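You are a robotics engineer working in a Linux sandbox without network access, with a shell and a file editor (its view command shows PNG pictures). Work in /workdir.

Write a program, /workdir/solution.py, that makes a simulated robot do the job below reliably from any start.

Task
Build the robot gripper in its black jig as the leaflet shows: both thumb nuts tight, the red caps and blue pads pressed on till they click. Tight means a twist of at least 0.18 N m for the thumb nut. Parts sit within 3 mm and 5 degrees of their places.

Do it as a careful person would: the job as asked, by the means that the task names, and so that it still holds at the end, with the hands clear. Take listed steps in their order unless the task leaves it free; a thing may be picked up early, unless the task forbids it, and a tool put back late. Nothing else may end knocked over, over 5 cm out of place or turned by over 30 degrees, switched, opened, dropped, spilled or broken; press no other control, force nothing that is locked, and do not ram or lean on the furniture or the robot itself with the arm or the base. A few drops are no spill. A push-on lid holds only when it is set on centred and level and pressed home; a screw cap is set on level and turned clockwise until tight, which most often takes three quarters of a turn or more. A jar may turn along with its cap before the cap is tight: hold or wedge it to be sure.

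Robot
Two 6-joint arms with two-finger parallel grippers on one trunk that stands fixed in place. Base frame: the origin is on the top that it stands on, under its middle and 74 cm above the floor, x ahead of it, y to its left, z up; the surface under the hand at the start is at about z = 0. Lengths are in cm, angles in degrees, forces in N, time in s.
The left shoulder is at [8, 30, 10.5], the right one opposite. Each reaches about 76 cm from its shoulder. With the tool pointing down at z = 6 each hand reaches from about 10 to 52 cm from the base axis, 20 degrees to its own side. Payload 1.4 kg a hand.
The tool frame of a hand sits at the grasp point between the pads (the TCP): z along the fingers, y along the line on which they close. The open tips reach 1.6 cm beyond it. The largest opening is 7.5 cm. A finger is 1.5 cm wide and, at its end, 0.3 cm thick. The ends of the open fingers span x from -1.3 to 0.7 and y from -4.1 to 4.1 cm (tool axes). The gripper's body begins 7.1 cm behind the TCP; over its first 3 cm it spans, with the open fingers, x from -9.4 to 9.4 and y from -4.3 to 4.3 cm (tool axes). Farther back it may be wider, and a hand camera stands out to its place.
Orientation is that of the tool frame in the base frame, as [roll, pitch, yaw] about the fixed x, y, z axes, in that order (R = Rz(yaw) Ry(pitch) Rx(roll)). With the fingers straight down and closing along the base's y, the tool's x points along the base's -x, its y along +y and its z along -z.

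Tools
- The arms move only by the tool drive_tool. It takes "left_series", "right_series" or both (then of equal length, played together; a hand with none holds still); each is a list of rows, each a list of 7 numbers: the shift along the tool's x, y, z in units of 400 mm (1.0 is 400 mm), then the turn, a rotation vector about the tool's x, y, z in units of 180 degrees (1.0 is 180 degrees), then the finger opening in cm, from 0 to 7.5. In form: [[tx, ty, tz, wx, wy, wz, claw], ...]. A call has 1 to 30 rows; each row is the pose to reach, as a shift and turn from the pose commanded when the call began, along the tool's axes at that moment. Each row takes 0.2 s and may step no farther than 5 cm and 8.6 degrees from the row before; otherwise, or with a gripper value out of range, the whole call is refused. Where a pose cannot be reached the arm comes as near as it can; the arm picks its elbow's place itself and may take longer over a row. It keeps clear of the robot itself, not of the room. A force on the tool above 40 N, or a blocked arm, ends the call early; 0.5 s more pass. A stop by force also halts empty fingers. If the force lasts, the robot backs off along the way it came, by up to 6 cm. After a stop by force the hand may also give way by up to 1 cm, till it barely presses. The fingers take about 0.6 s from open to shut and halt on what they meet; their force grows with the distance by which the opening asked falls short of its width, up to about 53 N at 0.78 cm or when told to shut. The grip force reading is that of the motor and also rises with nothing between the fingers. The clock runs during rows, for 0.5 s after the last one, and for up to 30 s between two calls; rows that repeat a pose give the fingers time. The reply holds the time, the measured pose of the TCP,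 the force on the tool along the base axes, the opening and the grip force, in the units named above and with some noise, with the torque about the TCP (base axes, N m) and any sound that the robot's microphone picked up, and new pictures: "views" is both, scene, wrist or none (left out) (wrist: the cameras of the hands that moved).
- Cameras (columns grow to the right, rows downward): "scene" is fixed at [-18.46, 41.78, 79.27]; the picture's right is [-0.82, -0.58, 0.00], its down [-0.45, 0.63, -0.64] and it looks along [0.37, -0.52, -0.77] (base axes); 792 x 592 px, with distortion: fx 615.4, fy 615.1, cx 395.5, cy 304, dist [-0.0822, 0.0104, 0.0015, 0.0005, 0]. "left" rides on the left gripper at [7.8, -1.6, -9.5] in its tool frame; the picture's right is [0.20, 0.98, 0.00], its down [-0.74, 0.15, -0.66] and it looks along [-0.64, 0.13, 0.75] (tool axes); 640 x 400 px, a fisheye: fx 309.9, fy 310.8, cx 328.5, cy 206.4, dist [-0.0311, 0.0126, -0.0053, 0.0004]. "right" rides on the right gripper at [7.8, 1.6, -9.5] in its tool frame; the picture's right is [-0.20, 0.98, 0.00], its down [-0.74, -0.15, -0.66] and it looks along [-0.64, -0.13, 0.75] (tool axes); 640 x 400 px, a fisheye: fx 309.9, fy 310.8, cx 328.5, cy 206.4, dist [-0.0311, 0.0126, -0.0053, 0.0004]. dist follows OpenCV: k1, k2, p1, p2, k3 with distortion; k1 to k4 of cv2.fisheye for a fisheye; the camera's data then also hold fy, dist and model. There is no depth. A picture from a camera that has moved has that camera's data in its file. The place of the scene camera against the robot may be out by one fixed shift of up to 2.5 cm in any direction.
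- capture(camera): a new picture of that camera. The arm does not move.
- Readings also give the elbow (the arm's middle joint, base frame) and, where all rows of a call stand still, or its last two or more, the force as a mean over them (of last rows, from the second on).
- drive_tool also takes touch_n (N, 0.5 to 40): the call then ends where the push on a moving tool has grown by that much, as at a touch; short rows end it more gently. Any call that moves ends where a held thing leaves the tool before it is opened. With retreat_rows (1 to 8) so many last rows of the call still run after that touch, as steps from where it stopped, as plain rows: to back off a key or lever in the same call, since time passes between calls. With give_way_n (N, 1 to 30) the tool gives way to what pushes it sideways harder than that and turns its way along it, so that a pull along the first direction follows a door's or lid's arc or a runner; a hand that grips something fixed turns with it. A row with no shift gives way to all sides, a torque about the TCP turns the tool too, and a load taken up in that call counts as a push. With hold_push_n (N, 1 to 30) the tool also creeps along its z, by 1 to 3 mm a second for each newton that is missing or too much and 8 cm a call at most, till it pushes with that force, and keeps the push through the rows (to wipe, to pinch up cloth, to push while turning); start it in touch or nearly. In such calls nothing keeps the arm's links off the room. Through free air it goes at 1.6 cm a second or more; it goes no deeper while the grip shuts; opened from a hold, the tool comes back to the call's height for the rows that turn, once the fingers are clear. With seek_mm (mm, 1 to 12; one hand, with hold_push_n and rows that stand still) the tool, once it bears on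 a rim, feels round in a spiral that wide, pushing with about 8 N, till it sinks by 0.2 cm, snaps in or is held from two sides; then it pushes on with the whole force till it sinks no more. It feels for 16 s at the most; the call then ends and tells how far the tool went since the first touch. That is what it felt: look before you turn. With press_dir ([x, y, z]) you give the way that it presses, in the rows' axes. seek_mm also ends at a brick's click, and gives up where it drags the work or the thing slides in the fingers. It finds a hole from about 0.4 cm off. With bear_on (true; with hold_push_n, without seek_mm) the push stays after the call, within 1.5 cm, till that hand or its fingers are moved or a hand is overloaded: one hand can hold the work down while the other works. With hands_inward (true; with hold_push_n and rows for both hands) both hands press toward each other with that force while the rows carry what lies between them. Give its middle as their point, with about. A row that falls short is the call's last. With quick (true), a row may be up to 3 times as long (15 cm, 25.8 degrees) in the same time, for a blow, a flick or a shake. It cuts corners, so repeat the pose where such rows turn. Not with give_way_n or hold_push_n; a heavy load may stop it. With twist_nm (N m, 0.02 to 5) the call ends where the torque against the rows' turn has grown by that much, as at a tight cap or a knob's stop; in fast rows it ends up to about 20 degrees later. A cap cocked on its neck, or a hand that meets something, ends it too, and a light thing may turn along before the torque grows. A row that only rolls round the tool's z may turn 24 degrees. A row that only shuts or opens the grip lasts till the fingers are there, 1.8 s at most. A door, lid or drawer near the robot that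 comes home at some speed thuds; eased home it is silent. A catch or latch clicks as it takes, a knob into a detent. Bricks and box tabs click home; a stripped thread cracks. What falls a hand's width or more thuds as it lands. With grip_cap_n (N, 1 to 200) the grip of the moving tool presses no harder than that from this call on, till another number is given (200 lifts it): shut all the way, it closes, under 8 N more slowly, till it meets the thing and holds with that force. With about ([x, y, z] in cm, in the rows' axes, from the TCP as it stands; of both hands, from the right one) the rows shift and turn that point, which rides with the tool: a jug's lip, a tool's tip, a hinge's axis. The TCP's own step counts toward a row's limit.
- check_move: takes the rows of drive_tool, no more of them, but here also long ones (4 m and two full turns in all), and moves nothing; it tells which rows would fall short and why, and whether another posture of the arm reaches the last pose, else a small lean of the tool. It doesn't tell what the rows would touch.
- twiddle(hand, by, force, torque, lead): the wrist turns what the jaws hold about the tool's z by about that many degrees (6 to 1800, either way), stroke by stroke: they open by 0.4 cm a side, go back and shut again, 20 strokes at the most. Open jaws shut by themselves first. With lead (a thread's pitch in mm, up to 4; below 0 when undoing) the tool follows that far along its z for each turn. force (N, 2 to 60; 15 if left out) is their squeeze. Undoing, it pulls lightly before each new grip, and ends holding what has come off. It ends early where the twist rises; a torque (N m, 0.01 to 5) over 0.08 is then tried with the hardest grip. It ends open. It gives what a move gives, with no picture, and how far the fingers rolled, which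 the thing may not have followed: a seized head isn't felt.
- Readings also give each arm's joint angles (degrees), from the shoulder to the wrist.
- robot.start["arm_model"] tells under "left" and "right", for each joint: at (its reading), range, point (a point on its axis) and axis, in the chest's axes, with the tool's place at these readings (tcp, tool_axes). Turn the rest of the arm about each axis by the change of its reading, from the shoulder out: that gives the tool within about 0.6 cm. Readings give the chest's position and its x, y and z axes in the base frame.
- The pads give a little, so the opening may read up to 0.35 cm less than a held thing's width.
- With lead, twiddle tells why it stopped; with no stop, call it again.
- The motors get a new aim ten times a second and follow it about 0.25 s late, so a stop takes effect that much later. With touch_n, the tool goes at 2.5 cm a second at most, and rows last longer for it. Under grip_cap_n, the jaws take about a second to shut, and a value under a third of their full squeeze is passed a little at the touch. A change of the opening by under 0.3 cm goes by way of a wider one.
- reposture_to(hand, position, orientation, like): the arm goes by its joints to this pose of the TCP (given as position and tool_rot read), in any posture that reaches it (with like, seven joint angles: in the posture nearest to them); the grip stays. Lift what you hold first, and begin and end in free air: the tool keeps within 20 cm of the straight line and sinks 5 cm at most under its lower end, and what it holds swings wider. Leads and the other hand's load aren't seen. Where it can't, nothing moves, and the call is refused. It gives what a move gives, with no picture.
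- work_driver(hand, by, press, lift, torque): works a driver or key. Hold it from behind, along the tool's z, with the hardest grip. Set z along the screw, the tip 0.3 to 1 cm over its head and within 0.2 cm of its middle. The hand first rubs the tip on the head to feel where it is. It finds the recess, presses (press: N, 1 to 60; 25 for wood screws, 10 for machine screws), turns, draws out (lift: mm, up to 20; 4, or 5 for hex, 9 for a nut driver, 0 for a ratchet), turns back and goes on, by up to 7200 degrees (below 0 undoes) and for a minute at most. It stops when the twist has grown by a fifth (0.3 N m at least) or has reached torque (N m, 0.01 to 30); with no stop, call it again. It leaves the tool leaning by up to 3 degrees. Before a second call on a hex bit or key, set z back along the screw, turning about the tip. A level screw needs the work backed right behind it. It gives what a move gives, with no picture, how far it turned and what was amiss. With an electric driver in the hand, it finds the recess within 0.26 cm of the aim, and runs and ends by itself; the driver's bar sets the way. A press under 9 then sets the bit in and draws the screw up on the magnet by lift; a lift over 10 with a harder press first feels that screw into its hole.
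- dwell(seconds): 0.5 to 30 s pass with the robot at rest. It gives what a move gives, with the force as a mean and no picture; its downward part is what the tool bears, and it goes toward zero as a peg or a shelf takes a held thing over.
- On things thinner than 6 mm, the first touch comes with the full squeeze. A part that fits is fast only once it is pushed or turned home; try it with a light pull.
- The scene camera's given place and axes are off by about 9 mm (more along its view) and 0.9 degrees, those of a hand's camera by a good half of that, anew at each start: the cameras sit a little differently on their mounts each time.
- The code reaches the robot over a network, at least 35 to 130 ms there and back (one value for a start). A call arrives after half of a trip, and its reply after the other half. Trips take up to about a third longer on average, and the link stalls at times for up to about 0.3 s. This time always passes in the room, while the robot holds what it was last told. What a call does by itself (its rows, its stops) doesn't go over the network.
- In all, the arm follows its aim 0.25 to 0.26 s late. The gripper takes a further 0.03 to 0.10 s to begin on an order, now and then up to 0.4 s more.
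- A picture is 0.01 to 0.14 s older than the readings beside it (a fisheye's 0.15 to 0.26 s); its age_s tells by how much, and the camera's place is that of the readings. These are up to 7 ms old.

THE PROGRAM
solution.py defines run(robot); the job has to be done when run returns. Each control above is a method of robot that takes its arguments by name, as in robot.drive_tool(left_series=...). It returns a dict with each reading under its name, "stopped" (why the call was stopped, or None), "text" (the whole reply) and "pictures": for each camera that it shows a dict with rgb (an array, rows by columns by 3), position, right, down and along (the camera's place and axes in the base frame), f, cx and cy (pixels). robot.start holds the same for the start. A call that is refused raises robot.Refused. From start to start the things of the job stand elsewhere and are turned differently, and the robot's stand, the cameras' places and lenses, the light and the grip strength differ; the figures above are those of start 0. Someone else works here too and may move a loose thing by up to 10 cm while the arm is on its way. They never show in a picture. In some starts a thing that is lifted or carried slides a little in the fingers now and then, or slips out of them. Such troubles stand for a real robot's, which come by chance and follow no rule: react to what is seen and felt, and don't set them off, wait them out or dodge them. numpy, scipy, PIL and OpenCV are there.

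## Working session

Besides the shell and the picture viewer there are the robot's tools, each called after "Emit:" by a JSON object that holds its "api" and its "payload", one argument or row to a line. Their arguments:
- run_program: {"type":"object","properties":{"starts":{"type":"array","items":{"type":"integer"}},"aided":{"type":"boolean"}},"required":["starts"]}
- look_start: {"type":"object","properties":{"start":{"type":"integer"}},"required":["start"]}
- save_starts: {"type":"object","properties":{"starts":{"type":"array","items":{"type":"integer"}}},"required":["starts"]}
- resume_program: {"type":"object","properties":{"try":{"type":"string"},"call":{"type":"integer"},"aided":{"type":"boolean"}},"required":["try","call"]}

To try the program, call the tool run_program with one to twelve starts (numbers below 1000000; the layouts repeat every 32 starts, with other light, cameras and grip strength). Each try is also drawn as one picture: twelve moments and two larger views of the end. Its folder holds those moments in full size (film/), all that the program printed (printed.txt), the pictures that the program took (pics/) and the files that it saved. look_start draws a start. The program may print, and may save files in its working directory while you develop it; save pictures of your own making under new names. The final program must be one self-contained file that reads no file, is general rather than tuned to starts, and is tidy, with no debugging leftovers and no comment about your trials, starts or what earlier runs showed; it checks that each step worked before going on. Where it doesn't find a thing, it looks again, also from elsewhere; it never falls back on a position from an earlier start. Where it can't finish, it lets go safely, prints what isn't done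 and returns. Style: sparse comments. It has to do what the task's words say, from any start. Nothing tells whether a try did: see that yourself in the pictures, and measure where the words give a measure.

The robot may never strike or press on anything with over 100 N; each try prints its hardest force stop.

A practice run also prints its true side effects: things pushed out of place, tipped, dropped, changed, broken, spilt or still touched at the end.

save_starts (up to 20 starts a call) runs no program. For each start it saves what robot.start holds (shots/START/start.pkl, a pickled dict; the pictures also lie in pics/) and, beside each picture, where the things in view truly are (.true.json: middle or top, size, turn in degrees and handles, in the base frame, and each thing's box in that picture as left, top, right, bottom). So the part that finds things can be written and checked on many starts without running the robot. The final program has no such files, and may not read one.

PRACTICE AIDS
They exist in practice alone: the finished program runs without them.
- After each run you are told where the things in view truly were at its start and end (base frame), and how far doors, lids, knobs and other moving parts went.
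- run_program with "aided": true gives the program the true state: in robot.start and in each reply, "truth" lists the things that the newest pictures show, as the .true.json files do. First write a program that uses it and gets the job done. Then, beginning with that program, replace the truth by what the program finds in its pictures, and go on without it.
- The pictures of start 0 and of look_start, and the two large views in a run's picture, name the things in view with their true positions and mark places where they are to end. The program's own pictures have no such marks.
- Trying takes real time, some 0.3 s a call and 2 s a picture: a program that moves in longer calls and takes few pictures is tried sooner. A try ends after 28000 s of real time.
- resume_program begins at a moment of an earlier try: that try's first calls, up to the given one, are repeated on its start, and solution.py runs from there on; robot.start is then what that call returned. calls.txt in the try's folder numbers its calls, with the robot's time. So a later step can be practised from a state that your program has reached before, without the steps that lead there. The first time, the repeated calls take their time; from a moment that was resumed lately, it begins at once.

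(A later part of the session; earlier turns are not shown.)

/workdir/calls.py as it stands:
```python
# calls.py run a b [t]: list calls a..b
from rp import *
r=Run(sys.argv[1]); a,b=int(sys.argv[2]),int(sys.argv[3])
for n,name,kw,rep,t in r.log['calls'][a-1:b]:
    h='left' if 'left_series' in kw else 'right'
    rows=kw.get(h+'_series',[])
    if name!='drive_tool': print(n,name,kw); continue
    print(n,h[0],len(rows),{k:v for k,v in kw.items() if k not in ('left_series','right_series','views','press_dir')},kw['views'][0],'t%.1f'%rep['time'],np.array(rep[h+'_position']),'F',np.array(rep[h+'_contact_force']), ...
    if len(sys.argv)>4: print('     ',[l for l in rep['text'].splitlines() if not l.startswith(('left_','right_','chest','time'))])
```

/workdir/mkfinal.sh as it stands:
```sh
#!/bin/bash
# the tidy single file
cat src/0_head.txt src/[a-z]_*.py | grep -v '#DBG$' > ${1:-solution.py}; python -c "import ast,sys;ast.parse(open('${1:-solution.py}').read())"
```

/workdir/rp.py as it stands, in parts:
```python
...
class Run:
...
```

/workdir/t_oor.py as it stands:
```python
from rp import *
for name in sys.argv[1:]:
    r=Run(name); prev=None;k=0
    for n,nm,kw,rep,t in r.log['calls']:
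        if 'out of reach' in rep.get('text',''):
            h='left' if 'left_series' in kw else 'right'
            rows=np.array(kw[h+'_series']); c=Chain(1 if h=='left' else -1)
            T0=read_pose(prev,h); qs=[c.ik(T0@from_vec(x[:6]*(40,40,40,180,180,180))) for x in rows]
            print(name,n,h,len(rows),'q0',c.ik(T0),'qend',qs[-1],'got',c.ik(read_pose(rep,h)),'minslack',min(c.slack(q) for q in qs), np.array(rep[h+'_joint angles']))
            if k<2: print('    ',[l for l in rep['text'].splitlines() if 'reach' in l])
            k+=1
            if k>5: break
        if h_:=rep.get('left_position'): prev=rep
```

Emit:
{"api": "run_program", "payload": {
  "starts": [224,226,227,229,231,233,235,237,239,244,247,248]
}}

```text
start 224: the program ran to its end; ended at 1359 s after 701 calls; force stops 0; side effects: none; picture: runs/020_start224/film.png
truly, at the start (base frame, cm): gripper palm middle [9.4, 13.1, 2.1], turned 44.0 degrees; left gripper finger middle [26.4, 23.7, 1.7], turned 3.0 degrees; right gripper finger middle [39.2, 14.1, 1.7], turned 82.0 degrees; pivot pin middle [32.9, -21.0, 2.1], turned -89.0 degrees; finger link middle [41.7, -19.3, 0.5], turned -41.0 degrees; pivot pin middle [32.9, -24.6, 2.1], turned -89.0 degrees; finger link middle [48.0, -30.5, 0.5], turned 68.0 degrees; pivot pin middle [33.0, -28.2, 2.1], turned -89.0 degrees; finger link middle [12.6, -20.8, 0.5], turned -104.0 degrees; pivot pin middle [33.0, -31.8, 2.1], turned -89.0 degrees; finger link middle [20.8, -35.2, 0.5], turned -111.0 degrees; palm cover middle [26.6, 5.0, 0.4], turned 176.0 degrees; finger pad middle [24.0, -51.0, 1.0], turned -54.0 degrees; pin cap middle [25.7, -43.9, 0.7], turned -43.0 degrees; pin cap middle [29.8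, -38.9, 0.7], turned 17.0 degrees; thumb nut middle [29.9, 14.8, 0.8], turned 170.0 degrees
truly, at the end (base frame, cm): gripper palm middle [22.2, -9.0, 2.9], turned -91.0 degrees; left gripper finger middle [32.7, -3.7, 2.5], turned -90.0 degrees; right gripper finger middle [32.7, -14.2, 2.5], turned -90.0 degrees; pivot pin middle [23.0, -4.3, 2.8], turned -59.0 degrees; finger link middle [27.0, -6.3, 2.7], turned -69.0 degrees; pivot pin middle [22.9, -13.7, 2.8], turned -10.0 degrees; finger link middle [25.8, -3.3, 2.7], turned -69.0 degrees; pivot pin middle [24.1, -7.4, 2.8], turned -32.0 degrees; finger link middle [27.0, -11.7, 2.7], turned -110.0 degrees; pivot pin middle [24.1, -10.6, 2.8], turned -28.0 degrees; finger link middle [25.8, -14.8, 2.7], turned -109.0 degrees; palm cover middle [22.6, -9.1, 3.6], turned -90.0 degrees; thumb nut middle [21.2, -6.1, 4.7], turned 155.0 degrees; finger pad middle [35.9, -12.7, 2.4], turned -90.0 degrees; pin cap middle [29.9, -12.7, 3.9], turned 2.0 degrees; pin cap middle [29.9, -5.2, 3.9], turned 62.0 degrees
DONE mem 172 calls 701 cpu 77 real 1522 sim 1358.8

start 226: the program ran to its end; ended at 1356 s after 708 calls; force stops 0; side effects: none; picture: runs/020_start226/film.png
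truly, at the start (base frame, cm): gripper palm middle [24.2, -7.0, 2.1], turned -172.0 degrees; left gripper finger middle [52.0, 4.7, 1.7], turned 157.0 degrees; right gripper finger middle [25.7, 10.4, 1.7], turned 151.0 degrees; pivot pin middle [36.6, -36.1, 2.1], turned -93.0 degrees; finger link middle [39.4, -59.8, 0.5], turned -46.0 degrees; pivot pin middle [36.4, -39.7, 2.1], turned -93.0 degrees; finger link middle [20.6, -33.5, 0.5], turned -10.0 degrees; pivot pin middle [36.2, -43.2, 2.1], turned -93.0 degrees; finger link middle [9.6, -53.7, 0.5], turned 61.0 degrees; pivot pin middle [36.0, -46.8, 2.1], turned -93.0 degrees; finger link middle [23.7, -52.2, 0.5], turned 168.0 degrees; palm cover middle [38.9, 3.1, 0.4], turned 52.0 degrees; thumb nut middle [36.2, 15.3, 0.8], turned 38.0 degrees; finger pad middle [14.7, -40.2, 1.0], turned -165.0 degrees; pin cap middle [44.7, -47.1, 0.7], turned -145.0 degrees; pin cap middle [50.6, -57.1, 0.7], turned -44.0 degrees
truly, at the end (base frame, cm): gripper palm middle [27.2, -24.0, 2.9], turned -91.0 degrees; left gripper finger middle [37.7, -18.7, 2.5], turned -91.0 degrees; right gripper finger middle [37.7, -29.3, 2.5], turned -90.0 degrees; finger link middle [30.8, -29.8, 2.7], turned 71.0 degrees; finger link middle [30.9, -18.3, 2.7], turned 111.0 degrees; finger link middle [32.0, -26.7, 2.7], turned 71.0 degrees; finger link middle [32.0, -21.4, 2.7], turned -70.0 degrees; palm cover middle [27.7, -24.0, 3.6], turned -91.0 degrees; thumb nut middle [26.2, -21.1, 4.7], turned -56.0 degrees; finger pad middle [40.9, -20.3, 2.4], turned -90.0 degrees; pin cap middle [34.9, -20.3, 3.9], turned -101.0 degrees; pin cap middle [33.8, -17.2, 3.9], turned 16.0 degrees; thumb nut middle [26.2, -26.9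, 4.7], turned -81.0 degrees; finger pad middle [40.9, -27.7, 2.4], turned -90.0 degrees; pin cap middle [33.8, -30.8, 3.9], turned -11.0 degrees; pin cap middle [35.0, -27.7, 3.9], turned -169.0 degrees
DONE mem 172 calls 708 cpu 78 real 1627 sim 1356.1

start 227: the program ran to its end; ended at 1242 s after 652 calls; force stops 0; side effects: none; picture: runs/020_start227/film.png
truly, at the start (base frame, cm): gripper palm middle [22.5, 42.0, 2.1], turned 29.0 degrees; left gripper finger middle [44.8, 40.9, 1.7], turned -169.0 degrees; right gripper finger middle [18.6, 20.8, 1.7], turned -88.0 degrees; pivot pin middle [35.8, -7.6, 2.1], turned -69.0 degrees; finger link middle [12.2, -16.4, 0.5], turned -64.0 degrees; pivot pin middle [37.1, -11.0, 2.1], turned -69.0 degrees; finger link middle [46.1, 5.3, 0.5], turned 11.0 degrees; pivot pin middle [38.3, -14.3, 2.1], turned -69.0 degrees; finger link middle [13.1, -4.9, 0.5], turned 105.0 degrees; pivot pin middle [39.6, -17.7, 2.1], turned -69.0 degrees; finger link middle [31.6, -29.2, 0.5], turned -107.0 degrees; palm cover middle [36.9, 43.1, 0.4], turned -87.0 degrees; thumb nut middle [41.4, 27.1, 0.8], turned 163.0 degrees; finger pad middle [51.4, -14.3, 1.0], turned -76.0 degrees; pin cap middle [49.8, -9.9, 0.7], turned 56.0 degrees; pin cap middle [36.6, 20.6, 0.7], turned 1.0 degrees
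truly, at the end (base frame, cm): gripper palm middle [27.2, 6.0, 2.9], turned -91.0 degrees; left gripper finger middle [37.7, 11.2, 2.5], turned -90.0 degrees; right gripper finger middle [37.7, 0.7, 2.5], turned -90.0 degrees; pivot pin middle [28.0, 10.6, 2.8], turned -57.0 degrees; finger link middle [32.0, 3.3, 2.7], turned 70.0 degrees; pivot pin middle [27.9, 1.3, 2.8], turned -45.0 degrees; finger link middle [30.9, 11.7, 2.7], turned 110.0 degrees; pivot pin middle [29.1, 4.4, 2.8], turned 120.0 degrees; finger link middle [32.0, 8.6, 2.7], turned 110.0 degrees; pivot pin middle [29.1, 7.6, 2.8], turned 180.0 degrees; finger link middle [30.8, 0.2, 2.7], turned -110.0 degrees; palm cover middle [27.6, 6.0, 3.6], turned -91.0 degrees; thumb nut middle [26.2, 8.9, 4.7], turned -69.0 degrees; finger pad middle [40.9, 9.7, 2.4], turned -90.0 degrees; pin cap middle [33.8, 12.8, 3.9], turned 116.0 degrees; pin cap middle [35.0, 2.3, 3.9], turned 137.0 degrees
DONE mem 172 calls 652 cpu 75 real 1454 sim 1242.3

start 229: the program ran to its end; ended at 1280 s after 701 calls; force stops 0; side effects: none; picture: runs/020_start229/film.png
truly, at the start (base frame, cm): gripper palm middle [15.1, -8.2, 2.1], turned -157.0 degrees; left gripper finger middle [35.6, 11.1, 1.7], turned -50.0 degrees; right gripper finger middle [56.1, 9.5, 1.7], turned 136.0 degrees; pivot pin middle [37.2, -41.7, 2.1], turned -94.0 degrees; finger link middle [16.8, -23.3, 0.5], turned 158.0 degrees; pivot pin middle [37.0, -45.3, 2.1], turned -94.0 degrees; finger link middle [26.4, -36.5, 0.5], turned -48.0 degrees; pivot pin middle [36.8, -48.9, 2.1], turned -94.0 degrees; finger link middle [53.3, -58.9, 0.5], turned 85.0 degrees; pivot pin middle [36.5, -52.5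, 2.1], turned -94.0 degrees; finger link middle [14.5, -54.9, 0.5], turned 58.0 degrees; palm cover middle [15.0, 12.0, 0.4], turned -68.0 degrees; thumb nut middle [48.1, -6.2, 0.8], turned 139.0 degrees; finger pad middle [17.0, -44.9, 1.0], turned -131.0 degrees; pin cap middle [37.8, -36.0, 0.7], turned 7.0 degrees; pin cap middle [48.6, -44.2, 0.7], turned -110.0 degrees
truly, at the end (base frame, cm): gripper palm middle [27.2, -24.0, 2.9], turned -91.0 degrees; left gripper finger middle [37.7, -18.8, 2.5], turned -91.0 degrees; right gripper finger middle [37.7, -29.3, 2.5], turned -90.0 degrees; finger link middle [30.9, -18.3, 2.7], turned 111.0 degrees; finger link middle [32.0, -21.3, 2.7], turned -70.0 degrees; finger link middle [30.8, -29.8, 2.7], turned 71.0 degrees; finger link middle [32.0, -26.7, 2.7], turned 71.0 degrees; palm cover middle [27.6, -24.1, 3.6], turned -91.0 degrees; thumb nut middle [26.2, -21.1, 4.7], turned 13.0 degrees; finger pad middle [40.9, -20.4, 2.4], turned -91.0 degrees; pin cap middle [35.0, -27.7, 3.9], turned -142.0 degrees; pin cap middle [33.8, -17.2, 3.9], turned -80.0 degrees; thumb nut middle [26.2, -26.9, 4.7], turned 101.0 degrees; finger pad middle [40.9, -27.7, 2.4], turned -89.0 degrees; pin cap middle [34.9, -20.3, 3.9], turned -176.0 degrees; pin cap middle [33.8, -30.8, 3.9], turned 177.0 degrees
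DONE mem 205 calls 701 cpu 70 real 1556 sim 1280.4

start 231: the program ran to its end; ended at 225 s after 89 calls; force stops 0; side effects: none; picture: runs/020_start231/film.png
truly, at the start (base frame, cm): gripper palm middle [7.6, -12.8, 2.1], turned 79.0 degrees; left gripper finger middle [56.5, 4.3, 1.7], turned -101.0 degrees; right gripper finger middle [38.4, -18.4, 1.7], turned -45.0 degrees; pivot pin middle [37.2, -45.1, 2.1], turned -91.0 degrees; finger link middle [15.8, -68.7, 0.5], turned -70.0 degrees; pivot pin middle [37.2, -48.7, 2.1], turned -91.0 degrees; finger link middle [21.9, -49.0, 0.5], turned 91.0 degrees; pivot pin middle [37.2, -52.3, 2.1], turned -91.0 degrees; finger link middle [31.6, -68.7, 0.5], turned -27.0 degrees; pivot pin middle [37.1, -55.9, 2.1], turned -91.0 degrees; finger link middle [12.5, -36.6, 0.5], turned 83.0 degrees; palm cover middle [25.7, 6.9, 0.4], turned 22.0 degrees; thumb nut middle [41.6, -7.8, 0.8], turned 41.0 degrees; finger pad middle [60.2, -59.5, 1.0], turned 68.0 degrees; pin cap middle [48.4, -54.0, 0.7], turned 53.0 degrees; pin cap middle [47.6, -57.7, 0.7], turned 41.0 degrees
truly, at the end (base frame, cm): gripper palm middle [7.5, -13.8, 2.1], turned 79.0 degrees; left gripper finger middle [56.5, 4.3, 1.7], turned -101.0 degrees; right gripper finger middle [38.4, -18.4, 1.7], turned -45.0 degrees; pivot pin middle [37.2, -45.1, 2.1], turned -91.0 degrees; finger link middle [15.8, -68.7, 0.5], turned -70.0 degrees; pivot pin middle [37.2, -48.7, 2.1], turned -91.0 degrees; finger link middle [21.9, -49.0, 0.5], turned 91.0 degrees; pivot pin middle [37.2, -52.3, 2.1], turned -91.0 degrees; finger link middle [31.6, -68.7, 0.5], turned -27.0 degrees; pivot pin middle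 [37.1, -55.9, 2.1], turned -91.0 degrees; finger link middle [12.5, -36.6, 0.5], turned 83.0 degrees; palm cover middle [25.7, 6.9, 0.4], turned 22.0 degrees; thumb nut middle [41.6, -7.8, 0.8], turned 41.0 degrees; pin cap middle [48.4, -54.0, 0.7], turned 53.0 degrees; pin cap middle [47.6, -57.7, 0.7], turned 41.0 degrees; thumb nut middle [47.5, -30.3, 0.8], turned 18.0 degrees
GAVE UP ('palm', 0) out of reach mem 172 calls 89 cpu 33 real 297 sim 225.1

start 233: the program ran to its end; ended at 1351 s after 715 calls; force stops 0; side effects: none; picture: runs/020_start233/film.png
truly, at the start (base frame, cm): gripper palm middle [14.6, -2.1, 2.1], turned -151.0 degrees; left gripper finger middle [49.2, 26.6, 1.7], turned 82.0 degrees; right gripper finger middle [40.5, 13.8, 1.7], turned -107.0 degrees; pivot pin middle [34.1, -23.7, 2.1], turned -87.0 degrees; finger link middle [43.0, -29.4, 0.5], turned -70.0 degrees; pivot pin middle [34.3, -27.3, 2.1], turned -87.0 degrees; finger link middle [24.6, -20.2, 0.5], turned 170.0 degrees; pivot pin middle [34.6, -30.9, 2.1], turned -87.0 degrees; finger link middle [37.6, -18.4, 0.5], turned 74.0 degrees; pivot pin middle [34.8, -34.5, 2.1], turned -87.0 degrees; finger link middle [23.0, -37.2, 0.5], turned 76.0 degrees; palm cover middle [10.2, 12.8, 0.4], turned -77.0 degrees; thumb nut middle [43.5, 33.1, 0.8], turned 37.0 degrees; finger pad middle [19.2, -14.1, 1.0], turned -154.0 degrees; pin cap middle [20.2, 9.3, 0.7], turned 152.0 degrees; pin cap middle [51.2, -43.3, 0.7], turned -154.0 degrees
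truly, at the end (base frame, cm): gripper palm middle [27.2, -4.0, 2.9], turned -91.0 degrees; left gripper finger middle [37.7, 1.2, 2.5], turned -91.0 degrees; right gripper finger middle [37.7, -9.3, 2.5], turned -90.0 degrees; pivot pin middle [29.1, -5.6, 2.8], turned -47.0 degrees; finger link middle [30.8, -9.8, 2.7], turned -110.0 degrees; pivot pin middle [29.1, -2.4, 2.8], turned 133.0 degrees; finger link middle [32.0, -1.3, 2.7], turned 110.0 degrees; pivot pin middle [27.9, -8.7, 2.8], turned 135.0 degrees; finger link middle [32.0, -6.6, 2.7], turned 70.0 degrees; pivot pin middle [28.0, 0.7, 2.8], turned 133.0 degrees; finger link middle [30.8, 1.8, 2.7], turned 110.0 degrees; palm cover middle [27.7, -3.9, 3.6], turned -91.0 degrees; thumb nut middle [26.2, -1.1, 4.7], turned -46.0 degrees; finger pad middle [40.9, -7.7, 2.4], turned 90.0 degrees; pin cap middle [35.0, -7.7, 3.9], turned 122.0 degrees; pin cap middle [34.9, -0.3, 3.9], turned -94.0 degrees
DONE mem 220 calls 715 cpu 93 real 1613 sim 1350.8

start 235: the program ran to its end; ended at 638 s after 389 calls; force stops 0; side effects: none; picture: runs/020_start235/film.png
truly, at the start (base frame, cm): gripper palm middle [29.4, 5.1, 2.1], turned 16.0 degrees; left gripper finger middle [44.6, 34.3, 1.7], turned 119.0 degrees; right gripper finger middle [42.3, 7.0, 1.7], turned -169.0 degrees; pivot pin middle [34.1, -20.9, 2.1], turned -122.0 degrees; finger link middle [43.9, -27.2, 0.5], turned -92.0 degrees; pivot pin middle [32.2, -24.0, 2.1], turned -122.0 degrees; finger link middle [46.4, -15.9, 0.5], turned -15.0 degrees; pivot pin middle [30.3, -27.0, 2.1], turned -122.0 degrees; finger link middle [22.1, -47.9, 0.5], turned -157.0 degrees; pivot pin middle [28.4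, -30.1, 2.1], turned -122.0 degrees; finger link middle [6.3, -11.8, 0.5], turned 48.0 degrees; palm cover middle [5.6, 14.9, 0.4], turned -72.0 degrees; thumb nut middle [41.9, 18.8, 0.8], turned 156.0 degrees; finger pad middle [24.2, -35.6, 1.0], turned -18.0 degrees; pin cap middle [40.4, -47.1, 0.7], turned 154.0 degrees; thumb nut middle [59.5, 21.1, 0.8], turned -152.0 degrees
truly, at the end (base frame, cm): gripper palm middle [27.2, -9.0, 2.9], turned -90.0 degrees; left gripper finger middle [37.7, -3.7, 2.5], turned -90.0 degrees; right gripper finger middle [37.7, -14.3, 2.5], turned -90.0 degrees; pivot pin middle [27.9, -4.3, 2.8], turned -90.0 degrees; finger link middle [32.0, -6.3, 2.7], turned -70.0 degrees; pivot pin middle [27.9, -13.7, 2.8], turned -104.0 degrees; finger link middle [30.9, -14.7, 2.7], turned -110.0 degrees; finger link middle [32.0, -11.7, 2.7], turned -110.0 degrees; pivot pin middle [29.1, -10.6, 2.8], turned -134.0 degrees; finger link middle [30.9, -3.3, 2.7], turned -70.0 degrees; palm cover middle [5.5, 14.6, 0.4], turned -72.0 degrees; thumb nut middle [41.9, 18.8, 0.8], turned 156.0 degrees; finger pad middle [24.2, -35.6, 1.0], turned -18.0 degrees; pin cap middle [15.0, -39.3, 0.7], turned 16.0 degrees; pin cap middle [40.4, -47.1, 0.7], turned 154.0 degrees; thumb nut middle [59.5, 21.1, 0.8], turned -152.0 degrees
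GAVE UP ('cover', 0) out of reach mem 172 calls 389 cpu 67 real 614 sim 637.6

start 237: the program ran to its end; ended at 1742 s after 716 calls; force stops 0; side effects: none; picture: runs/020_start237/film.png
truly, at the start (base frame, cm): gripper palm middle [18.4, 1.5, 2.1], turned -168.0 degrees; left gripper finger middle [22.4, 12.9, 1.7], turned -80.0 degrees; right gripper finger middle [36.5, 5.0, 1.7], turned 149.0 degrees; pivot pin middle [38.7, -28.3, 2.1], turned -99.0 degrees; finger link middle [20.3, -18.6, 0.5], turned 21.0 degrees; pivot pin middle [38.1, -31.9, 2.1], turned -99.0 degrees; finger link middle [29.2, -42.3, 0.5], turned 161.0 degrees; pivot pin middle [37.5, -35.4, 2.1], turned -99.0 degrees; finger link middle [44.2, -43.5, 0.5], turned -15.0 degrees; pivot pin middle [37.0, -39.0, 2.1], turned -99.0 degrees; finger link middle [49.3, -16.1, 0.5], turned 14.0 degrees; palm cover middle [54.1, 16.4, 0.4], turned 34.0 degrees; thumb nut middle [36.8, 30.2, 0.8], turned 117.0 degrees; finger pad middle [44.0, -25.0, 1.0], turned 82.0 degrees; pin cap middle [44.8, -13.4, 0.7], turned -168.0 degrees; pin cap middle [24.5, -47.7, 0.7], turned 1.0 degrees
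truly, at the end (base frame, cm): gripper palm middle [27.2, -14.0, 2.9], turned -90.0 degrees; left gripper finger middle [37.7, -8.7, 2.5], turned -90.0 degrees; right gripper finger middle [37.7, -19.3, 2.5], turned -90.0 degrees; pivot pin middle [27.9, -9.4, 2.8], turned 12.0 degrees; finger link middle [30.9, -19.8, 2.7], turned -109.0 degrees; pivot pin middle [27.9, -18.8, 2.8], turned -32.0 degrees; finger link middle [32.1, -16.7, 2.7], turned -109.0 degrees; pivot pin middle [29.1, -12.5, 2.8], turned -32.0 degrees; finger link middle [32.0, -11.4, 2.7], turned -69.0 degrees; pivot pin middle [29.1, -15.7, 2.8], turned -45.0 degrees; finger link middle [30.8, -8.3, 2.7], turned 111.0 degrees; palm cover middle [27.6, -14.0, 3.6], turned -89.0 degrees; thumb nut middle [26.7, -18.4, 4.9], turned 41.0 degrees; finger pad middle [44.0, -25.0, 1.0], turned 82.0 degrees; pin cap middle [44.8, -13.4, 0.7], turned -168.0 degrees; pin cap middle [24.5, -47.7, 0.7], turned 1.0 degrees
GAVE UP ('nut', 0) the nut is not where it was mem 209 calls 716 cpu 200 real 1512 sim 1742.2

start 239: the program ran to its end; ended at 1527 s after 411 calls; force stops 0; side effects: none; picture: runs/020_start239/film.png
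truly, at the start (base frame, cm): gripper palm middle [38.8, 33.4, 2.1], turned -104.0 degrees; left gripper finger middle [56.7, 37.1, 1.7], turned -174.0 degrees; right gripper finger middle [16.7, 0.4, 1.7], turned -87.0 degrees; pivot pin middle [40.7, -9.9, 2.1], turned -121.0 degrees; finger link middle [22.9, -8.7, 0.5], turned 106.0 degrees; pivot pin middle [38.8, -12.9, 2.1], turned -121.0 degrees; finger link middle [34.5, -36.3, 0.5], turned -65.0 degrees; pivot pin middle [37.0, -16.0, 2.1], turned -121.0 degrees; finger link middle [17.2, -21.5, 0.5], turned 138.0 degrees; pivot pin middle [35.1, -19.1, 2.1], turned -121.0 degrees; finger link middle [27.2, -20.6, 0.5], turned -89.0 degrees; palm cover middle [22.8, 25.9, 0.4], turned 92.0 degrees; thumb nut middle [19.0, 43.0, 0.8], turned 149.0 degrees; finger pad middle [28.1, -29.2, 1.0], turned -94.0 degrees; pin cap middle [51.7, -25.4, 0.7], turned 117.0 degrees; pin cap middle [24.6, -15.1, 0.7], turned -89.0 degrees
truly, at the end (base frame, cm): gripper palm middle [27.2, 6.0, 2.9], turned -90.0 degrees; left gripper finger middle [38.8, 8.4, 2.5], turned -133.0 degrees; right gripper finger middle [16.7, 0.4, 1.7], turned -87.0 degrees; pivot pin middle [40.7, -9.9, 2.1], turned -121.0 degrees; finger link middle [22.9, -8.7, 0.5], turned 106.0 degrees; pivot pin middle [38.8, -12.9, 2.1], turned -121.0 degrees; finger link middle [34.5, -36.3, 0.5], turned -65.0 degrees; pivot pin middle [37.0, -16.0, 2.1], turned -121.0 degrees; finger link middle [17.2, -21.5, 0.5], turned 138.0 degrees; pivot pin middle [35.1, -19.1, 2.1], turned -121.0 degrees; finger link middle [27.2, -20.6, 0.5], turned -89.0 degrees; palm cover middle [22.8, 25.9, 0.4], turned 92.0 degrees; thumb nut middle [19.0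, 43.0, 0.8], turned 149.0 degrees; finger pad middle [28.1, -29.2, 1.0], turned -94.0 degrees; pin cap middle [51.7, -25.4, 0.7], turned 117.0 degrees; pin cap middle [24.6, -15.1, 0.7], turned -89.0 degrees
GAVE UP ('left finger', 0) no left finger is to be found mem 172 calls 411 cpu 186 real 1176 sim 1527.3

start 244: the program ran to its end; ended at 1337 s after 701 calls; force stops 0; side effects: none; picture: runs/020_start244/film.png
truly, at the start (base frame, cm): gripper palm middle [14.3, 1.5, 2.1], turned 93.0 degrees; left gripper finger middle [34.9, 5.2, 1.7], turned -5.0 degrees; right gripper finger middle [47.1, -14.8, 1.7], turned -10.0 degrees; pivot pin middle [38.5, -31.9, 2.1], turned -78.0 degrees; finger link middle [18.1, -43.0, 0.5], turned 171.0 degrees; pivot pin middle [39.2, -35.5, 2.1], turned -78.0 degrees; finger link middle [46.4, -34.4, 0.5], turned 161.0 degrees; pivot pin middle [39.9, -39.0, 2.1], turned -78.0 degrees; finger link middle [14.0, -16.7, 0.5], turned 131.0 degrees; pivot pin middle [40.6, -42.5, 2.1], turned -78.0 degrees; finger link middle [21.0, -26.0, 0.5], turned 21.0 degrees; palm cover middle [26.7, 19.3, 0.4], turned 155.0 degrees; thumb nut middle [47.5, 1.6, 0.8], turned -42.0 degrees; pin cap middle [22.9, -43.6, 0.7], turned -47.0 degrees; pin cap middle [27.2, -29.1, 0.7], turned -1.0 degrees; thumb nut middle [39.6, 19.8, 0.8], turned -84.0 degrees
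truly, at the end (base frame, cm): gripper palm middle [27.2, -14.0, 2.9], turned -91.0 degrees; left gripper finger middle [37.7, -8.7, 2.5], turned -90.0 degrees; right gripper finger middle [37.7, -19.3, 2.5], turned -90.0 degrees; pivot pin middle [29.1, -15.7, 2.8], turned -42.0 degrees; finger link middle [32.0, -16.7, 2.7], turned -109.0 degrees; pivot pin middle [29.1, -12.4, 2.8], turned 3.0 degrees; finger link middle [30.8, -19.8, 2.7], turned -109.0 degrees; finger link middle [30.9, -8.2, 2.7], turned 111.0 degrees; pivot pin middle [28.0, -9.3, 2.8], turned 0.0 degrees; finger link middle [32.1, -11.3, 2.7], turned 111.0 degrees; palm cover middle [27.6, -14.1, 3.6], turned -91.0 degrees; thumb nut middle [26.2, -16.9, 4.7], turned -129.0 degrees; finger pad middle [40.9, -10.3, 2.4], turned 90.0 degrees; pin cap middle [35.0, -17.7, 3.9], turned -31.0 degrees; pin cap middle [33.8, -20.8, 3.9], turned -31.0 degrees; thumb nut middle [26.2, -11.1, 4.7], turned -166.0 degrees
DONE mem 172 calls 701 cpu 87 real 1582 sim 1336.8

start 247: the program ran to its end; ended at 1377 s after 730 calls; force stops 0; side effects: none; picture: runs/020_start247/film.png
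truly, at the start (base frame, cm): gripper palm middle [22.8, 31.5, 2.1], turned -31.0 degrees; left gripper finger middle [35.9, 26.2, 1.7], turned 153.0 degrees; right gripper finger middle [17.1, 15.2, 1.7], turned 47.0 degrees; pivot pin middle [34.4, -13.1, 2.1], turned -102.0 degrees; finger link middle [28.5, -31.4, 0.5], turned 29.0 degrees; pivot pin middle [33.7, -16.6, 2.1], turned -102.0 degrees; finger link middle [16.5, 4.0, 0.5], turned 128.0 degrees; pivot pin middle [32.9, -20.1, 2.1], turned -102.0 degrees; finger link middle [26.7, -10.4, 0.5], turned -14.0 degrees; pivot pin middle [32.2, -23.7, 2.1], turned -102.0 degrees; finger link middle [54.4, -22.8, 0.5], turned 162.0 degrees; palm cover middle [35.5, 45.1, 0.4], turned 138.0 degrees; thumb nut middle [46.0, 14.5, 0.8], turned 43.0 degrees; finger pad middle [14.3, -3.2, 1.0], turned 8.0 degrees; pin cap middle [42.4, -7.8, 0.7], turned -90.0 degrees; pin cap middle [41.1, -13.5, 0.7], turned -135.0 degrees
truly, at the end (base frame, cm): gripper palm middle [27.2, 6.0, 2.9], turned -91.0 degrees; left gripper finger middle [37.7, 11.2, 2.5], turned -91.0 degrees; right gripper finger middle [37.7, 0.7, 2.5], turned -90.0 degrees; pivot pin middle [28.0, 10.7, 2.8], turned -79.0 degrees; finger link middle [32.0, 3.3, 2.7], turned -110.0 degrees; pivot pin middle [27.9, 1.3, 2.8], turned -79.0 degrees; finger link middle [32.0, 8.7, 2.7], turned 110.0 degrees; pivot pin middle [29.1, 7.6, 2.8], turned 136.0 degrees; finger link middle [30.8, 0.2, 2.7], turned 70.0 degrees; pivot pin middle [29.1, 4.4, 2.8], turned -60.0 degrees; finger link middle [30.9, 11.8, 2.7], turned 109.0 degrees; palm cover middle [27.6, 6.0, 3.6], turned -91.0 degrees; thumb nut middle [26.2, 3.1, 4.7], turned -62.0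 degrees; finger pad middle [40.9, 2.3, 2.4], turned 90.0 degrees; pin cap middle [33.8, 12.8, 3.9], turned -75.0 degrees; pin cap middle [33.8, -0.8, 3.9], turned -86.0 degrees
DONE mem 205 calls 730 cpu 95 real 1620 sim 1377.0

start 248: the program ran to its end; ended at 1674 s after 881 calls; force stops 0; side effects: none; picture: runs/020_start248/film.png
truly, at the start (base frame, cm): gripper palm middle [20.1, 37.6, 2.1], turned -151.0 degrees; left gripper finger middle [38.4, 20.9, 1.7], turned -180.0 degrees; right gripper finger middle [51.0, 39.8, 1.7], turned 58.0 degrees; pivot pin middle [30.6, -5.3, 2.1], turned -95.0 degrees; finger link middle [19.3, -6.0, 0.5], turned -115.0 degrees; pivot pin middle [30.3, -8.8, 2.1], turned -95.0 degrees; finger link middle [16.9, -28.6, 0.5], turned 79.0 degrees; pivot pin middle [29.9, -12.4, 2.1], turned -95.0 degrees; finger link middle [59.3, -26.4, 0.5], turned -171.0 degrees; pivot pin middle [29.6, -16.0, 2.1], turned -95.0 degrees; finger link middle [41.4, -11.2, 0.5], turned 142.0 degrees; palm cover middle [11.3, 9.2, 0.4], turned 104.0 degrees; thumb nut middle [35.5, 34.9, 0.8], turned -28.0 degrees; finger pad middle [43.9, -24.8, 1.0], turned 8.0 degrees; pin cap middle [47.8, -1.1, 0.7], turned 60.0 degrees; pin cap middle [35.4, -23.1, 0.7], turned -154.0 degrees
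truly, at the end (base frame, cm): gripper palm middle [27.2, 6.0, 2.9], turned -91.0 degrees; left gripper finger middle [37.7, 11.3, 2.5], turned -90.0 degrees; right gripper finger middle [37.7, 0.7, 2.5], turned -91.0 degrees; pivot pin middle [29.1, 4.4, 2.8], turned -96.0 degrees; finger link middle [32.0, 3.3, 2.7], turned -110.0 degrees; pivot pin middle [29.1, 7.6, 2.8], turned 135.0 degrees; finger link middle [30.9, 11.8, 2.7], turned 110.0 degrees; pivot pin middle [27.9, 10.7, 2.8], turned -91.0 degrees; finger link middle [30.8, 0.3, 2.7], turned -110.0 degrees; pivot pin middle [27.9, 1.3, 2.8], turned 102.0 degrees; finger link middle [32.1, 8.7, 2.7], turned 110.0 degrees; palm cover middle [27.6, 6.0, 3.6], turned -91.0 degrees; thumb nut middle [26.2, 3.1, 4.7], turned 71.0 degrees; finger pad middle [40.9, 9.7, 2.4], turned -91.0 degrees; pin cap middle [33.7, -0.8, 3.9], turned 74.0 degrees; pin cap middle [35.0, 9.7, 3.9], turned -125.0 degrees
DONE mem 195 calls 881 cpu 103 real 1902 sim 1673.8
```

```bash
cd /workdir; for s in 231 235 237 239; do echo == $s; tail -n 32 runs/020_start$s/dbg.txt | sed 's/  */ /g; s/\[ /[/g' | cut -c1-420 | uniq | tail -n $([ $s = 235 ] && echo 14 || echo 20); done
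```

```text
== 231
 [stop out of reach]
 put down [-32. -18.]
 [stop out of reach] TROUBLE out of reach
palm left p0 r0 s0 w5.0 [-21. -26.]
 [stop out of reach] TROUBLE out of reach
palm left p15 r0 s0 w5.0 [-21. -26.]
 [stop out of reach] TROUBLE out of reach
palm left p8 r0 s0 w5.0 [-21. -26.] seen 0.53 0.62 touch -0.04 width 4.97
 put down [-29. -18.]
 [stop out of reach]
 put down [-29. -18.]
 [stop out of reach]
 put down [-29. -18.]
 [stop out of reach]
 put down [-32. -18.]
 [stop out of reach]
 put down [-26. -15.]
 [stop out of reach] TROUBLE out of reach
 [stop out of reach]
RESULT GAVE UP ('palm', 0) out of reach
== 235
cover right p8 r0 s0 w5.0 [-24. -28.] seen 0.71 0.80
 [stop out of reach] touch -0.08 width 4.97
 [stop out of reach]
 put down [-14. -15.]
 [stop out of reach]
 put down [-8. -18.]
 [stop out of reach]
 put down [-8. -18.]
 [stop out of reach]
 put down [-14. -18.]
 [stop out of reach]
 [stop out of reach] TROUBLE out of reach
 [stop out of reach]
RESULT GAVE UP ('cover', 0) out of reach
== 237
right finger right p0 r0 s0 w1.6 [-22. -16.] seen 0.56 0.64 touch 0.02 width 1.55 held 0.72 0.73 [0.09 -0.05 -0.19] jig 0.81 creep [0.06 0.04 0.14] creep [0.03 -0.09 0.1 ] creep [0.02 -0.08 0.1 ] 4/0.0 [-0.05 0.09 0.1 ] jig 0.83 check 0.74 0.75 240 [0.02 0.01 -0.23] @158
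pin right p0 r0 s0 w0.8 [25. 4.] seen 0.68 0.77 pin 0.72 width 0.65 held 0.70 0.60 [-0.09 -0.06 0.23] jig 0.80 creep [0.03 -0.08 0.01] creep [-0. -0.02 0.19] 4/0.0 [-0.01 0.02 0.75] 3/0.5 [-0.01 0.01 -0.21] jig 0.80 check 0.70 0.70 25 [-0.11 -0.06 -0.01] @180
pin right p0 r0 s0 w0.8 [21. 4.] seen 0.66 0.79 pin 0.77 width 0.65 held 0.58 0.64 [-0.04 -0.03 -0.01] jig 0.82 creep [-0.09 -0.01 -0.14] creep [-0. -0.05 -0.03] 4/0.0 [-0.07 0.01 -0.05] jig 0.82 check 0.61 0.63 26 [-0.08 -0.07 -0. ] @203
pin right p0 r0 s0 w0.8 [18. 5.] seen 0.61 0.77 pin 0.75 width 0.65 held 0.63 0.70 [-0. -0.03 -0.04] jig 0.83 creep [-0.03 -0.17 0. ] creep [-0. -0.04 0.12] 4/0.0 [-0.07 -0.04 0.02] jig 0.83 check 0.64 0.64 25 [-0.01 -0.05 0.01] @229
pin right p0 r0 s0 w0.8 [14. 5.] seen 0.55 0.78 pin 0.73 width 0.65 held 0.62 0.59 [-0.07 -0.03 0.1 ] jig 0.83 creep [-0.04 -0.02 0.12] 4/0.0 [-0.15 -0.05 -0.09] jig 0.82 check 0.67 0.68 25 [-0.09 -0.05 0.01] @245
link right p0 r0 s0 w1.6 [28. -4.] seen 0.68 0.80 touch -0.04 width 1.52 held 0.75 0.75 [0.06 -0.05 -0.58] jig 0.82 creep [-0.04 0.13 0.06] creep [0.07 -0.07 0.04] creep [0.03 -0.14 0.11] 4/0.0 [-0.02 0.02 0.02] jig 0.80 check 0.79 0.80 93 [0. -0.03 0.16] @275
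link right p0 r0 s0 w1.6 [30. 11.] seen 0.70 0.79 touch -0.07 width 1.52 held 0.78 0.78 [-0.04 -0.1 0.09] jig 0.84 creep [-0.05 -0.01 -0.07] 4/0.0 [-0.11 -0.04 0.02] jig 0.83 check 0.78 0.80 86 [-0.01 0.02 -0.41] @296
link right p0 r0 s0 w1.6 [5. -13.] seen 0.67 0.75 touch -0.06 width 1.52 held 0.75 0.76 [0.03 -0.08 -1.63] jig 0.83 creep [-0.02 -0.08 0.09] creep [0. -0.02 0.06] 4/0.0 [-0.03 0.01 0.07] jig 0.81 check 0.80 0.81 95 [-0.02 -0.02 -0.14] @320
link right p-15 r0 s0 w1.6 [2. 16.] seen 0.72 0.81 touch 0.01 width 1.52 held 0.76 0.78 [0.08 0.09 -0.54] jig 0.83
 put down [-17. -6.] held 0.72 0.77 [-0.02 0.03 -0.82] TROUBLE the link lies askew in the hand
link right p0 r0 s0 w1.6 [-17. -6.] seen 0.71 0.80 touch 0.01 width 1.52 held 0.75 0.74 [0.03 -0.08 -0.14] jig 0.84 creep [0.07 -0.05 -0.1 ] creep [0.08 -0.07 0.11] creep [-0.03 0.05 0.18] 4/0.0 [-0.05 0.06 0. ] jig 0.83 check 0.80 0.80 84 [0.03 0.02 -0.33] @374
cover left p15 r0 s0 w5.0 [-31. 21.] seen 0.73 0.81 touch -0.06 width 4.96 held 0.80 0.80 [-0.09 -0.07 -0.13] jig 0.79 creep [-0.05 -0.08 -0.08] creep [-0.09 0.01 -0.08] 4/0.0 [-0.07 0.02 -0.03] jig 0.78 check 0.79 0.79 158 [-0.08 0.01 -0.02] @406
nut left p22 r0 s0 w2.5 [-32. -1.] seen 0.72 0.81 touch 0.02 width 2.39 held 0.77 0.78 [0.03 -0.05 -0.54] jig 0.80 creep [-0.02 -0.11 0.03] creep [-0.01 -0.02 0.01] 4/0.0 [0.12 0.05 0.29] 3/0.5 [0.38 0.13 0.19] 12/0.0 [0.4 0.07 0.16] jig 0.81 check 0.42 0.42 49 [0.08 -0.04 0.13] [0.03 -0.05 0.05 0.42 0.08 0.19] TROUBLE the jaws missed the nut
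nut left p22 r0 s0 w2.5 [-44. 4.] seen 0.68 0.77 touch 0.08 width 2.36 held 0.76 0.75 [-0.11 -0.05 -0.24] jig 0.81 creep [0.06 -0.09 0.48] creep [0.05 -0.04 0.52] 4/0.0 [0.05 -0.08 0.84] 3/0.5 [0.16 0.05 0.84] 12/0.0 [0.24 0.01 0.77] 4/0.8 [0.3 -0.06 0.79] held 0.77 0.79 [0.01 -0.02 -0.2 ] jig 0.80 creep [0.11 -0.05 0.17] creep [0.01 0.05 0.19] 4/0.0 [0.03 0.06 0.54] 3/0.5 [0.68 0.35 -0.13] jig 0.80 check 0.28 0.45 4
nut right p0 r0 s0 w2.5 [14. -3.] TROUBLE the nut is not where it was
nut right p0 r0 s0 w2.5 [14. -3.] TROUBLE the nut is not where it was TROUBLE no nut is to be found
nut right p0 r0 s0 w2.5 [14. -3.] TROUBLE the nut is not where it was
nut right p0 r0 s0 w2.5 [14. -3.] TROUBLE the nut is not where it was TROUBLE no nut is to be found TROUBLE no nut is to be found
nut right p0 r0 s0 w2.5 [14. -2.] TROUBLE the nut is not where it was
RESULT GAVE UP ('nut', 0) the nut is not where it was
== 239
 @29
palm left p0 r0 s0 w5.0 [-27. 5.] seen 0.64 0.72 touch -0.01 width 4.97
 [stop stopped in row 9 (left hand): the held thing left the tool; the commanded pose is now the measured one]
 [LOST [-21.24 5.31 0. ] 12.20157507569129 0.0 heard: thud] TROUBLE the palm slipped out of the hand
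palm left p0 r0 s0 w5.0 [-25. 6.] seen 0.64 0.72 touch -0.03 width 4.97 held 0.68 0.68 [-0.02 0.01 0.19] jig 0.84 creep [-0.04 -0.04 0.14] 4/0.0 [0.07 0.05 -0.06] jig 0.85 check 0.69 0.69 260 [0.01 0.06 0.06] @66
left finger left p-8 r0 s0 w0.8 [-31. 24.] seen 0.57 0.67 width 0.70
 put down [-32. 6.] held 0.77 0.77 [0.12 -0.18 0.64]
left finger left p0 r0 s0 w1.6 [-35. 6.] seen 0.57 0.65 touch -0.01 width 1.54
 [LOST [-10.63 7.37 0. ] 6.038608873529187 0.0 ] TROUBLE the left finger slipped out of the hand TROUBLE no left finger is to be found TROUBLE no left finger is to be found TROUBLE no left finger is to be found TROUBLE no left finger is to be found TROUBLE no left finger is to be found TROUBLE no left finger is to be found TROUBLE no left finger is to be found TROUBLE no left finger is to be found TROUBLE no left fin
RESULT GAVE UP ('left finger', 0) no left finger is to be found
```

```bash
cd /workdir; python calls.py 020_start231 28 52 t | cut -c1-260 | grep -v "^ *\[\]"; grep -A1 "^nut left p22 r0 s0 w2.5 \[-44" runs/020_start237/dbg.txt | sed 's/  */ /g; s/\[ /[/g' | cut -c300-1200; python t_oor.py 020_start235 | cut -c1-250; python - <<'EOF'
from rp import *
r=Run('020_start237'); print([t[0] for t in r.files if 400<t[0]<560])
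r=Run('020_start239'); print([t[0] for t in r.files if 80<t[0]<130])
r=Run('020_start231'); print([t[0] for t in r.files])
EOF
```

```text
28 r 18 {} w t108.3 [ 29.61 -35.08   8.98] F [0.2 0.9 0.5] w 7.51 4.5s 
      ["right joints allow a turn about the tool's z of: [150.0, -100.0]"]
29 r 18 {} w t113.2 [ 22.67 -57.15  16.82] F [-0.3  0.8 -0.8] w 7.51 3.3s 
      ["right joints allow a turn about the tool's z of: [80.0, -160.0]"]
30 r 7 {} w t115.8 [ 31.01 -69.73  13.07] F [-1.4  2.1 -1.4] w 7.51 2.6s 
      ["right joints allow a turn about the tool's z of: [100.0, -130.0]"]
31 r 9 {} w t118.5 [ 23.53 -54.7   10.27] F [ 0.1 -1.5 -0.1] w 7.51 3.0s 
      ["right joints allow a turn about the tool's z of: [90.0, -150.0]"]
32 r 18 {} w t123.4 [ 42.19 -66.77  14.78] F [-0.2  0.4 -0.1] w 7.51 3.5s 
      ["right joints allow a turn about the tool's z of: [170.0, -70.0]"]
33 r 22 {} n t129.3 [ -9.26 -43.48  21.1 ] F [-1.  -2.5  2. ] w 7.51 2.9s 
      ["right joints allow a turn about the tool's z of: [40.0, -130.0]"]
34 l 20 {} w t134.0 [  6.05 -10.23   6.42] F [-0.2 -0.6  1.3] w 6.3 4.1s 
      ["left joints allow a turn about the tool's z of: [90.0, -130.0]"]
35 l 2 {} n t136.0 [  6.15 -10.37   4.71] F [-0.3  5.9 -0.7] w 6.3 1.2s 
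      ["left joints allow a turn about the tool's z of: [80.0, -130.0]"]
36 l 2 {} n t137.0 [  6.17 -10.41   2.65] F [-1.1 -1.7  0.7] w 6.3 0.6s 
      ["left joints allow a turn about the tool's z of: [80.0, -30.0]"]
37 l 1 {} n t137.8 [  6.2  -10.38   2.65] F [0.4 1.3 0.7] w 6.3 0.5s 
      ["left joints allow a turn about the tool's z of: [80.0, -30.0]"]
38 l 5 {'hold_push_n': 3} n t139.4 [  6.19 -10.6    2.31] F [-0.1  0.1  2.9] w 6.3 1.1s 
      ["left joints allow a turn about the tool's z of: [70.0, -20.0]"]
39 l 1 {} n t140.2 [  6.18 -10.59   2.34] F [-0.6  0.6  0.7] w 6.3 0.5s 
      ["left joints allow a turn about the tool's z of: [80.0, -30.0]"]
40 l 1 {} n t141.1 [  6.18 -10.31   2.43] F [-0.8  2.2 -1.6] w 6.3 0.5s 
      ["left joints allow a turn about the tool's z of: [80.0, -30.0]"]
41 l 1 {} n t141.9 [  6.17 -10.5    2.76] F [ 0.1  0.8 -0.5] w 6.3 1.1s 
      ["left joints allow a turn about the tool's z of: [80.0, -30.0]"]
42 l 2 {'grip_cap_n': 200} n t143.1 [  6.21 -10.48   2.78] F [-0.2 -0.8 -0.5] w 4.99 1.4s 
      ["left joints allow a turn about the tool's z of: [90.0, -30.0]"]
43 l 1 {} n t143.9 [  6.2  -10.26   3.06] F [ 0.2  3.1 -3. ] w 4.99 0.9s 
      ["left joints allow a turn about the tool's z of: [90.0, -130.0]"]
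44 l 4 {} n t145.3 [  6.17 -10.19   5.68] F [ 0.4 -0.5 -3. ] w 4.99 1.7s 
      ["left joints allow a turn about the tool's z of: [90.0, -130.0]"]
45 l 17 {} w t146.3 [  6.25 -10.35  10.14] F [-0.1 -0.3 -3.2] w 4.99 3.0s 
      ['left hand out of reach, approached as far as the arm can: row 2 (row 2: the arm would meet the other arm; short by 1.6 cm and 0.0 degrees)', "left joints allow a turn about the tool's z of: [110.0, 0.0]"]
46 l 10 {} w t147.4 [  6.25 -10.37  10.14] F [-0.2 -0.3 -2.3] w 4.99 2.2s 
      ['left hand out of reach, approached as far as the arm can: row 1 (row 1: the arm would meet the other arm; short by 1.4 cm and 1.0 degrees)', "left joints allow a turn about the tool's z of: [110.0, 0.0]"]
47 l 11 {} w t148.4 [  6.24 -10.38  10.14] F [-0.2  0.3 -2.8] w 4.99 2.7s 
      ['left hand out of reach, approached as far as the arm can: row 1 (row 1: the arm would meet the other arm; short by 1.4 cm and 1.0 degrees)', "left joints allow a turn about the tool's z of: [110.0, 0.0]"]
48 l 22 {} w t149.4 [  6.24 -10.38  10.15] F [-0.4  0.2 -1.8] w 4.99 2.1s 
      ['left hand out of reach, approached as far as the arm can: row 1 (row 1: the arm would meet the other arm; short by 1.5 cm and 1.0 degrees)', "left joints allow a turn about the tool's z of: [110.0, 0.0]"]
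49 l 11 {} w t150.2 [  6.24 -10.38  10.15] F [ 1.2 -0.6 -2.1] w 4.99 3.0s 
      ['left hand out of reach, approached as far as the arm can: row 1 (row 1: the arm would meet the other arm; short by 1.4 cm and 1.0 degrees)', "left joints allow a turn about the tool's z of: [110.0, 0.0]"]
50 l 30 {'hold_push_n': 3} n t156.9 [  6.08 -10.92   2.85] F [ 0.4 -0.5 -1.2] w 4.99 8.5s 
      ["left joints allow a turn about the tool's z of: [90.0, -130.0]"]
51 l 2 {} n t157.9 [  6.07 -11.14   3.15] F [0.4 0.3 0.7] w 5.89 0.7s 
      ["left joints allow a turn about the tool's z of: [90.0, -130.0]"]
52 l 4 {} n t159.3 [  6.05 -11.15   6.27] F [-0.2  1.4 -1. ] w 5.89 1.1s 
      ["left joints allow a turn about the tool's z of: [100.0, -130.0]"]
 creep [0.11 -0.05 0.17] creep [0.01 0.05 0.19] 4/0.0 [0.03 0.06 0.54] 3/0.5 [0.68 0.35 -0.13] jig 0.80 check 0.28 0.45 49 [-0.02 -0.17 -0.05] [0.07 -0.11 0.32 0.88 0.79 -0.18] TROUBLE the jaws missed the nut

020_start235 362 right 5 q0 [92.26 36.5  75.84 53.8   4.53 11.98] qend [92.26 36.5  75.84 53.8   4.53 11.98] got [92.35 36.9  76.55 52.58  4.53 11.89] minslack 34.203365838106755 [ 92.3  36.9   0.   76.6  52.6  85.5 -11.9]
     ["right hand out of reach, approached as far as the arm can: row 4 (row 4: the arm would meet the robot's body; short by 0.0 cm and 0.0 degrees)"]
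020_start235 368 right 14 q0 [92.09 36.06 71.17 60.26  4.3  11.44] qend [ 44.65   0.87 109.36  59.46   7.69  40.83] got [92.27 36.19 63.74 67.87  5.29 11.57] minslack 14.203339638922472 [ 92.3  36.2   0.   63.7  67.9  84.7 -11.6]
     ['right hand out of reach, approached as far as the arm can: row 2 (row 2: the arm would meet the other arm; short by 2.1 cm and 0.0 degrees)']
020_start235 369 right 11 q0 [92.27 36.19 63.74 67.87  5.29 11.57] qend [72.78 17.08 98.19 51.58  2.1  -4.87] got [92.25 36.16 63.78 67.95  5.68 11.6 ] minslack 13.538712466899568 [ 92.3  36.2   0.   63.7  67.9  84.4 -11.6]
020_start235 370 right 12 q0 [92.25 36.16 63.78 67.95  5.68 11.6 ] qend [ 75.15   3.26 114.73  49.04   0.91 -13.38] got [92.27 36.17 63.75 67.98  5.68 11.58] minslack 13.450818310669561 [ 92.3  36.2   0.   63.7  68.   84.3 -11.6]
020_start235 371 right 10 q0 [92.27 36.17 63.75 67.98  5.68 11.58] qend [ 74.87   3.22 114.78  48.93   2.81   0.2 ] got [92.27 36.17 63.72 68.    5.68 11.58] minslack 14.02339247252803 [ 92.3  36.2   0.   63.7  68.   84.3 -11.6]
020_start235 372 right 9 q0 [92.27 36.17 63.72 68.    5.68 11.58] qend [ 77.21  15.52 100.12  51.3    3.92   8.1 ] got [92.28 36.15 63.73 68.02  5.7  11.67] minslack 13.927584126545867 [ 92.3  36.2   0.   63.7  68.   84.3 -11.6]
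[406, 407, 421, 437, 444, 456, 473, 488, 498, 499, 500, 501, 503, 504, 505, 506, 507, 508, 509, 511, 512, 513, 514, 515, 516, 517, 518, 519, 520, 521, 522, 523, 524, 525, 527, 528, 529, 531, 532, 533, 534, 535, 536, 537, 539, 540, 541, 544, 545, 546, 547, 548, 550, 551, 552, 554, 555, 556, 557, 558, 559]
[81, 88, 104, 105, 106, 107, 108, 110, 111, 112, 113, 114, 115, 116, 117, 118, 119, 121, 122, 123, 124, 125, 127, 128, 129]
[2, 3, 4, 5, 6, 7, 8, 9, 10, 11, 12, 13, 14, 15, 17, 19, 21, 22, 23, 24, 25, 26, 27, 28, 29, 30, 31, 32, 34, 45, 46, 47, 48, 49, 54, 55, 57, 58, 59, 71, 72, 73, 74, 75]
```

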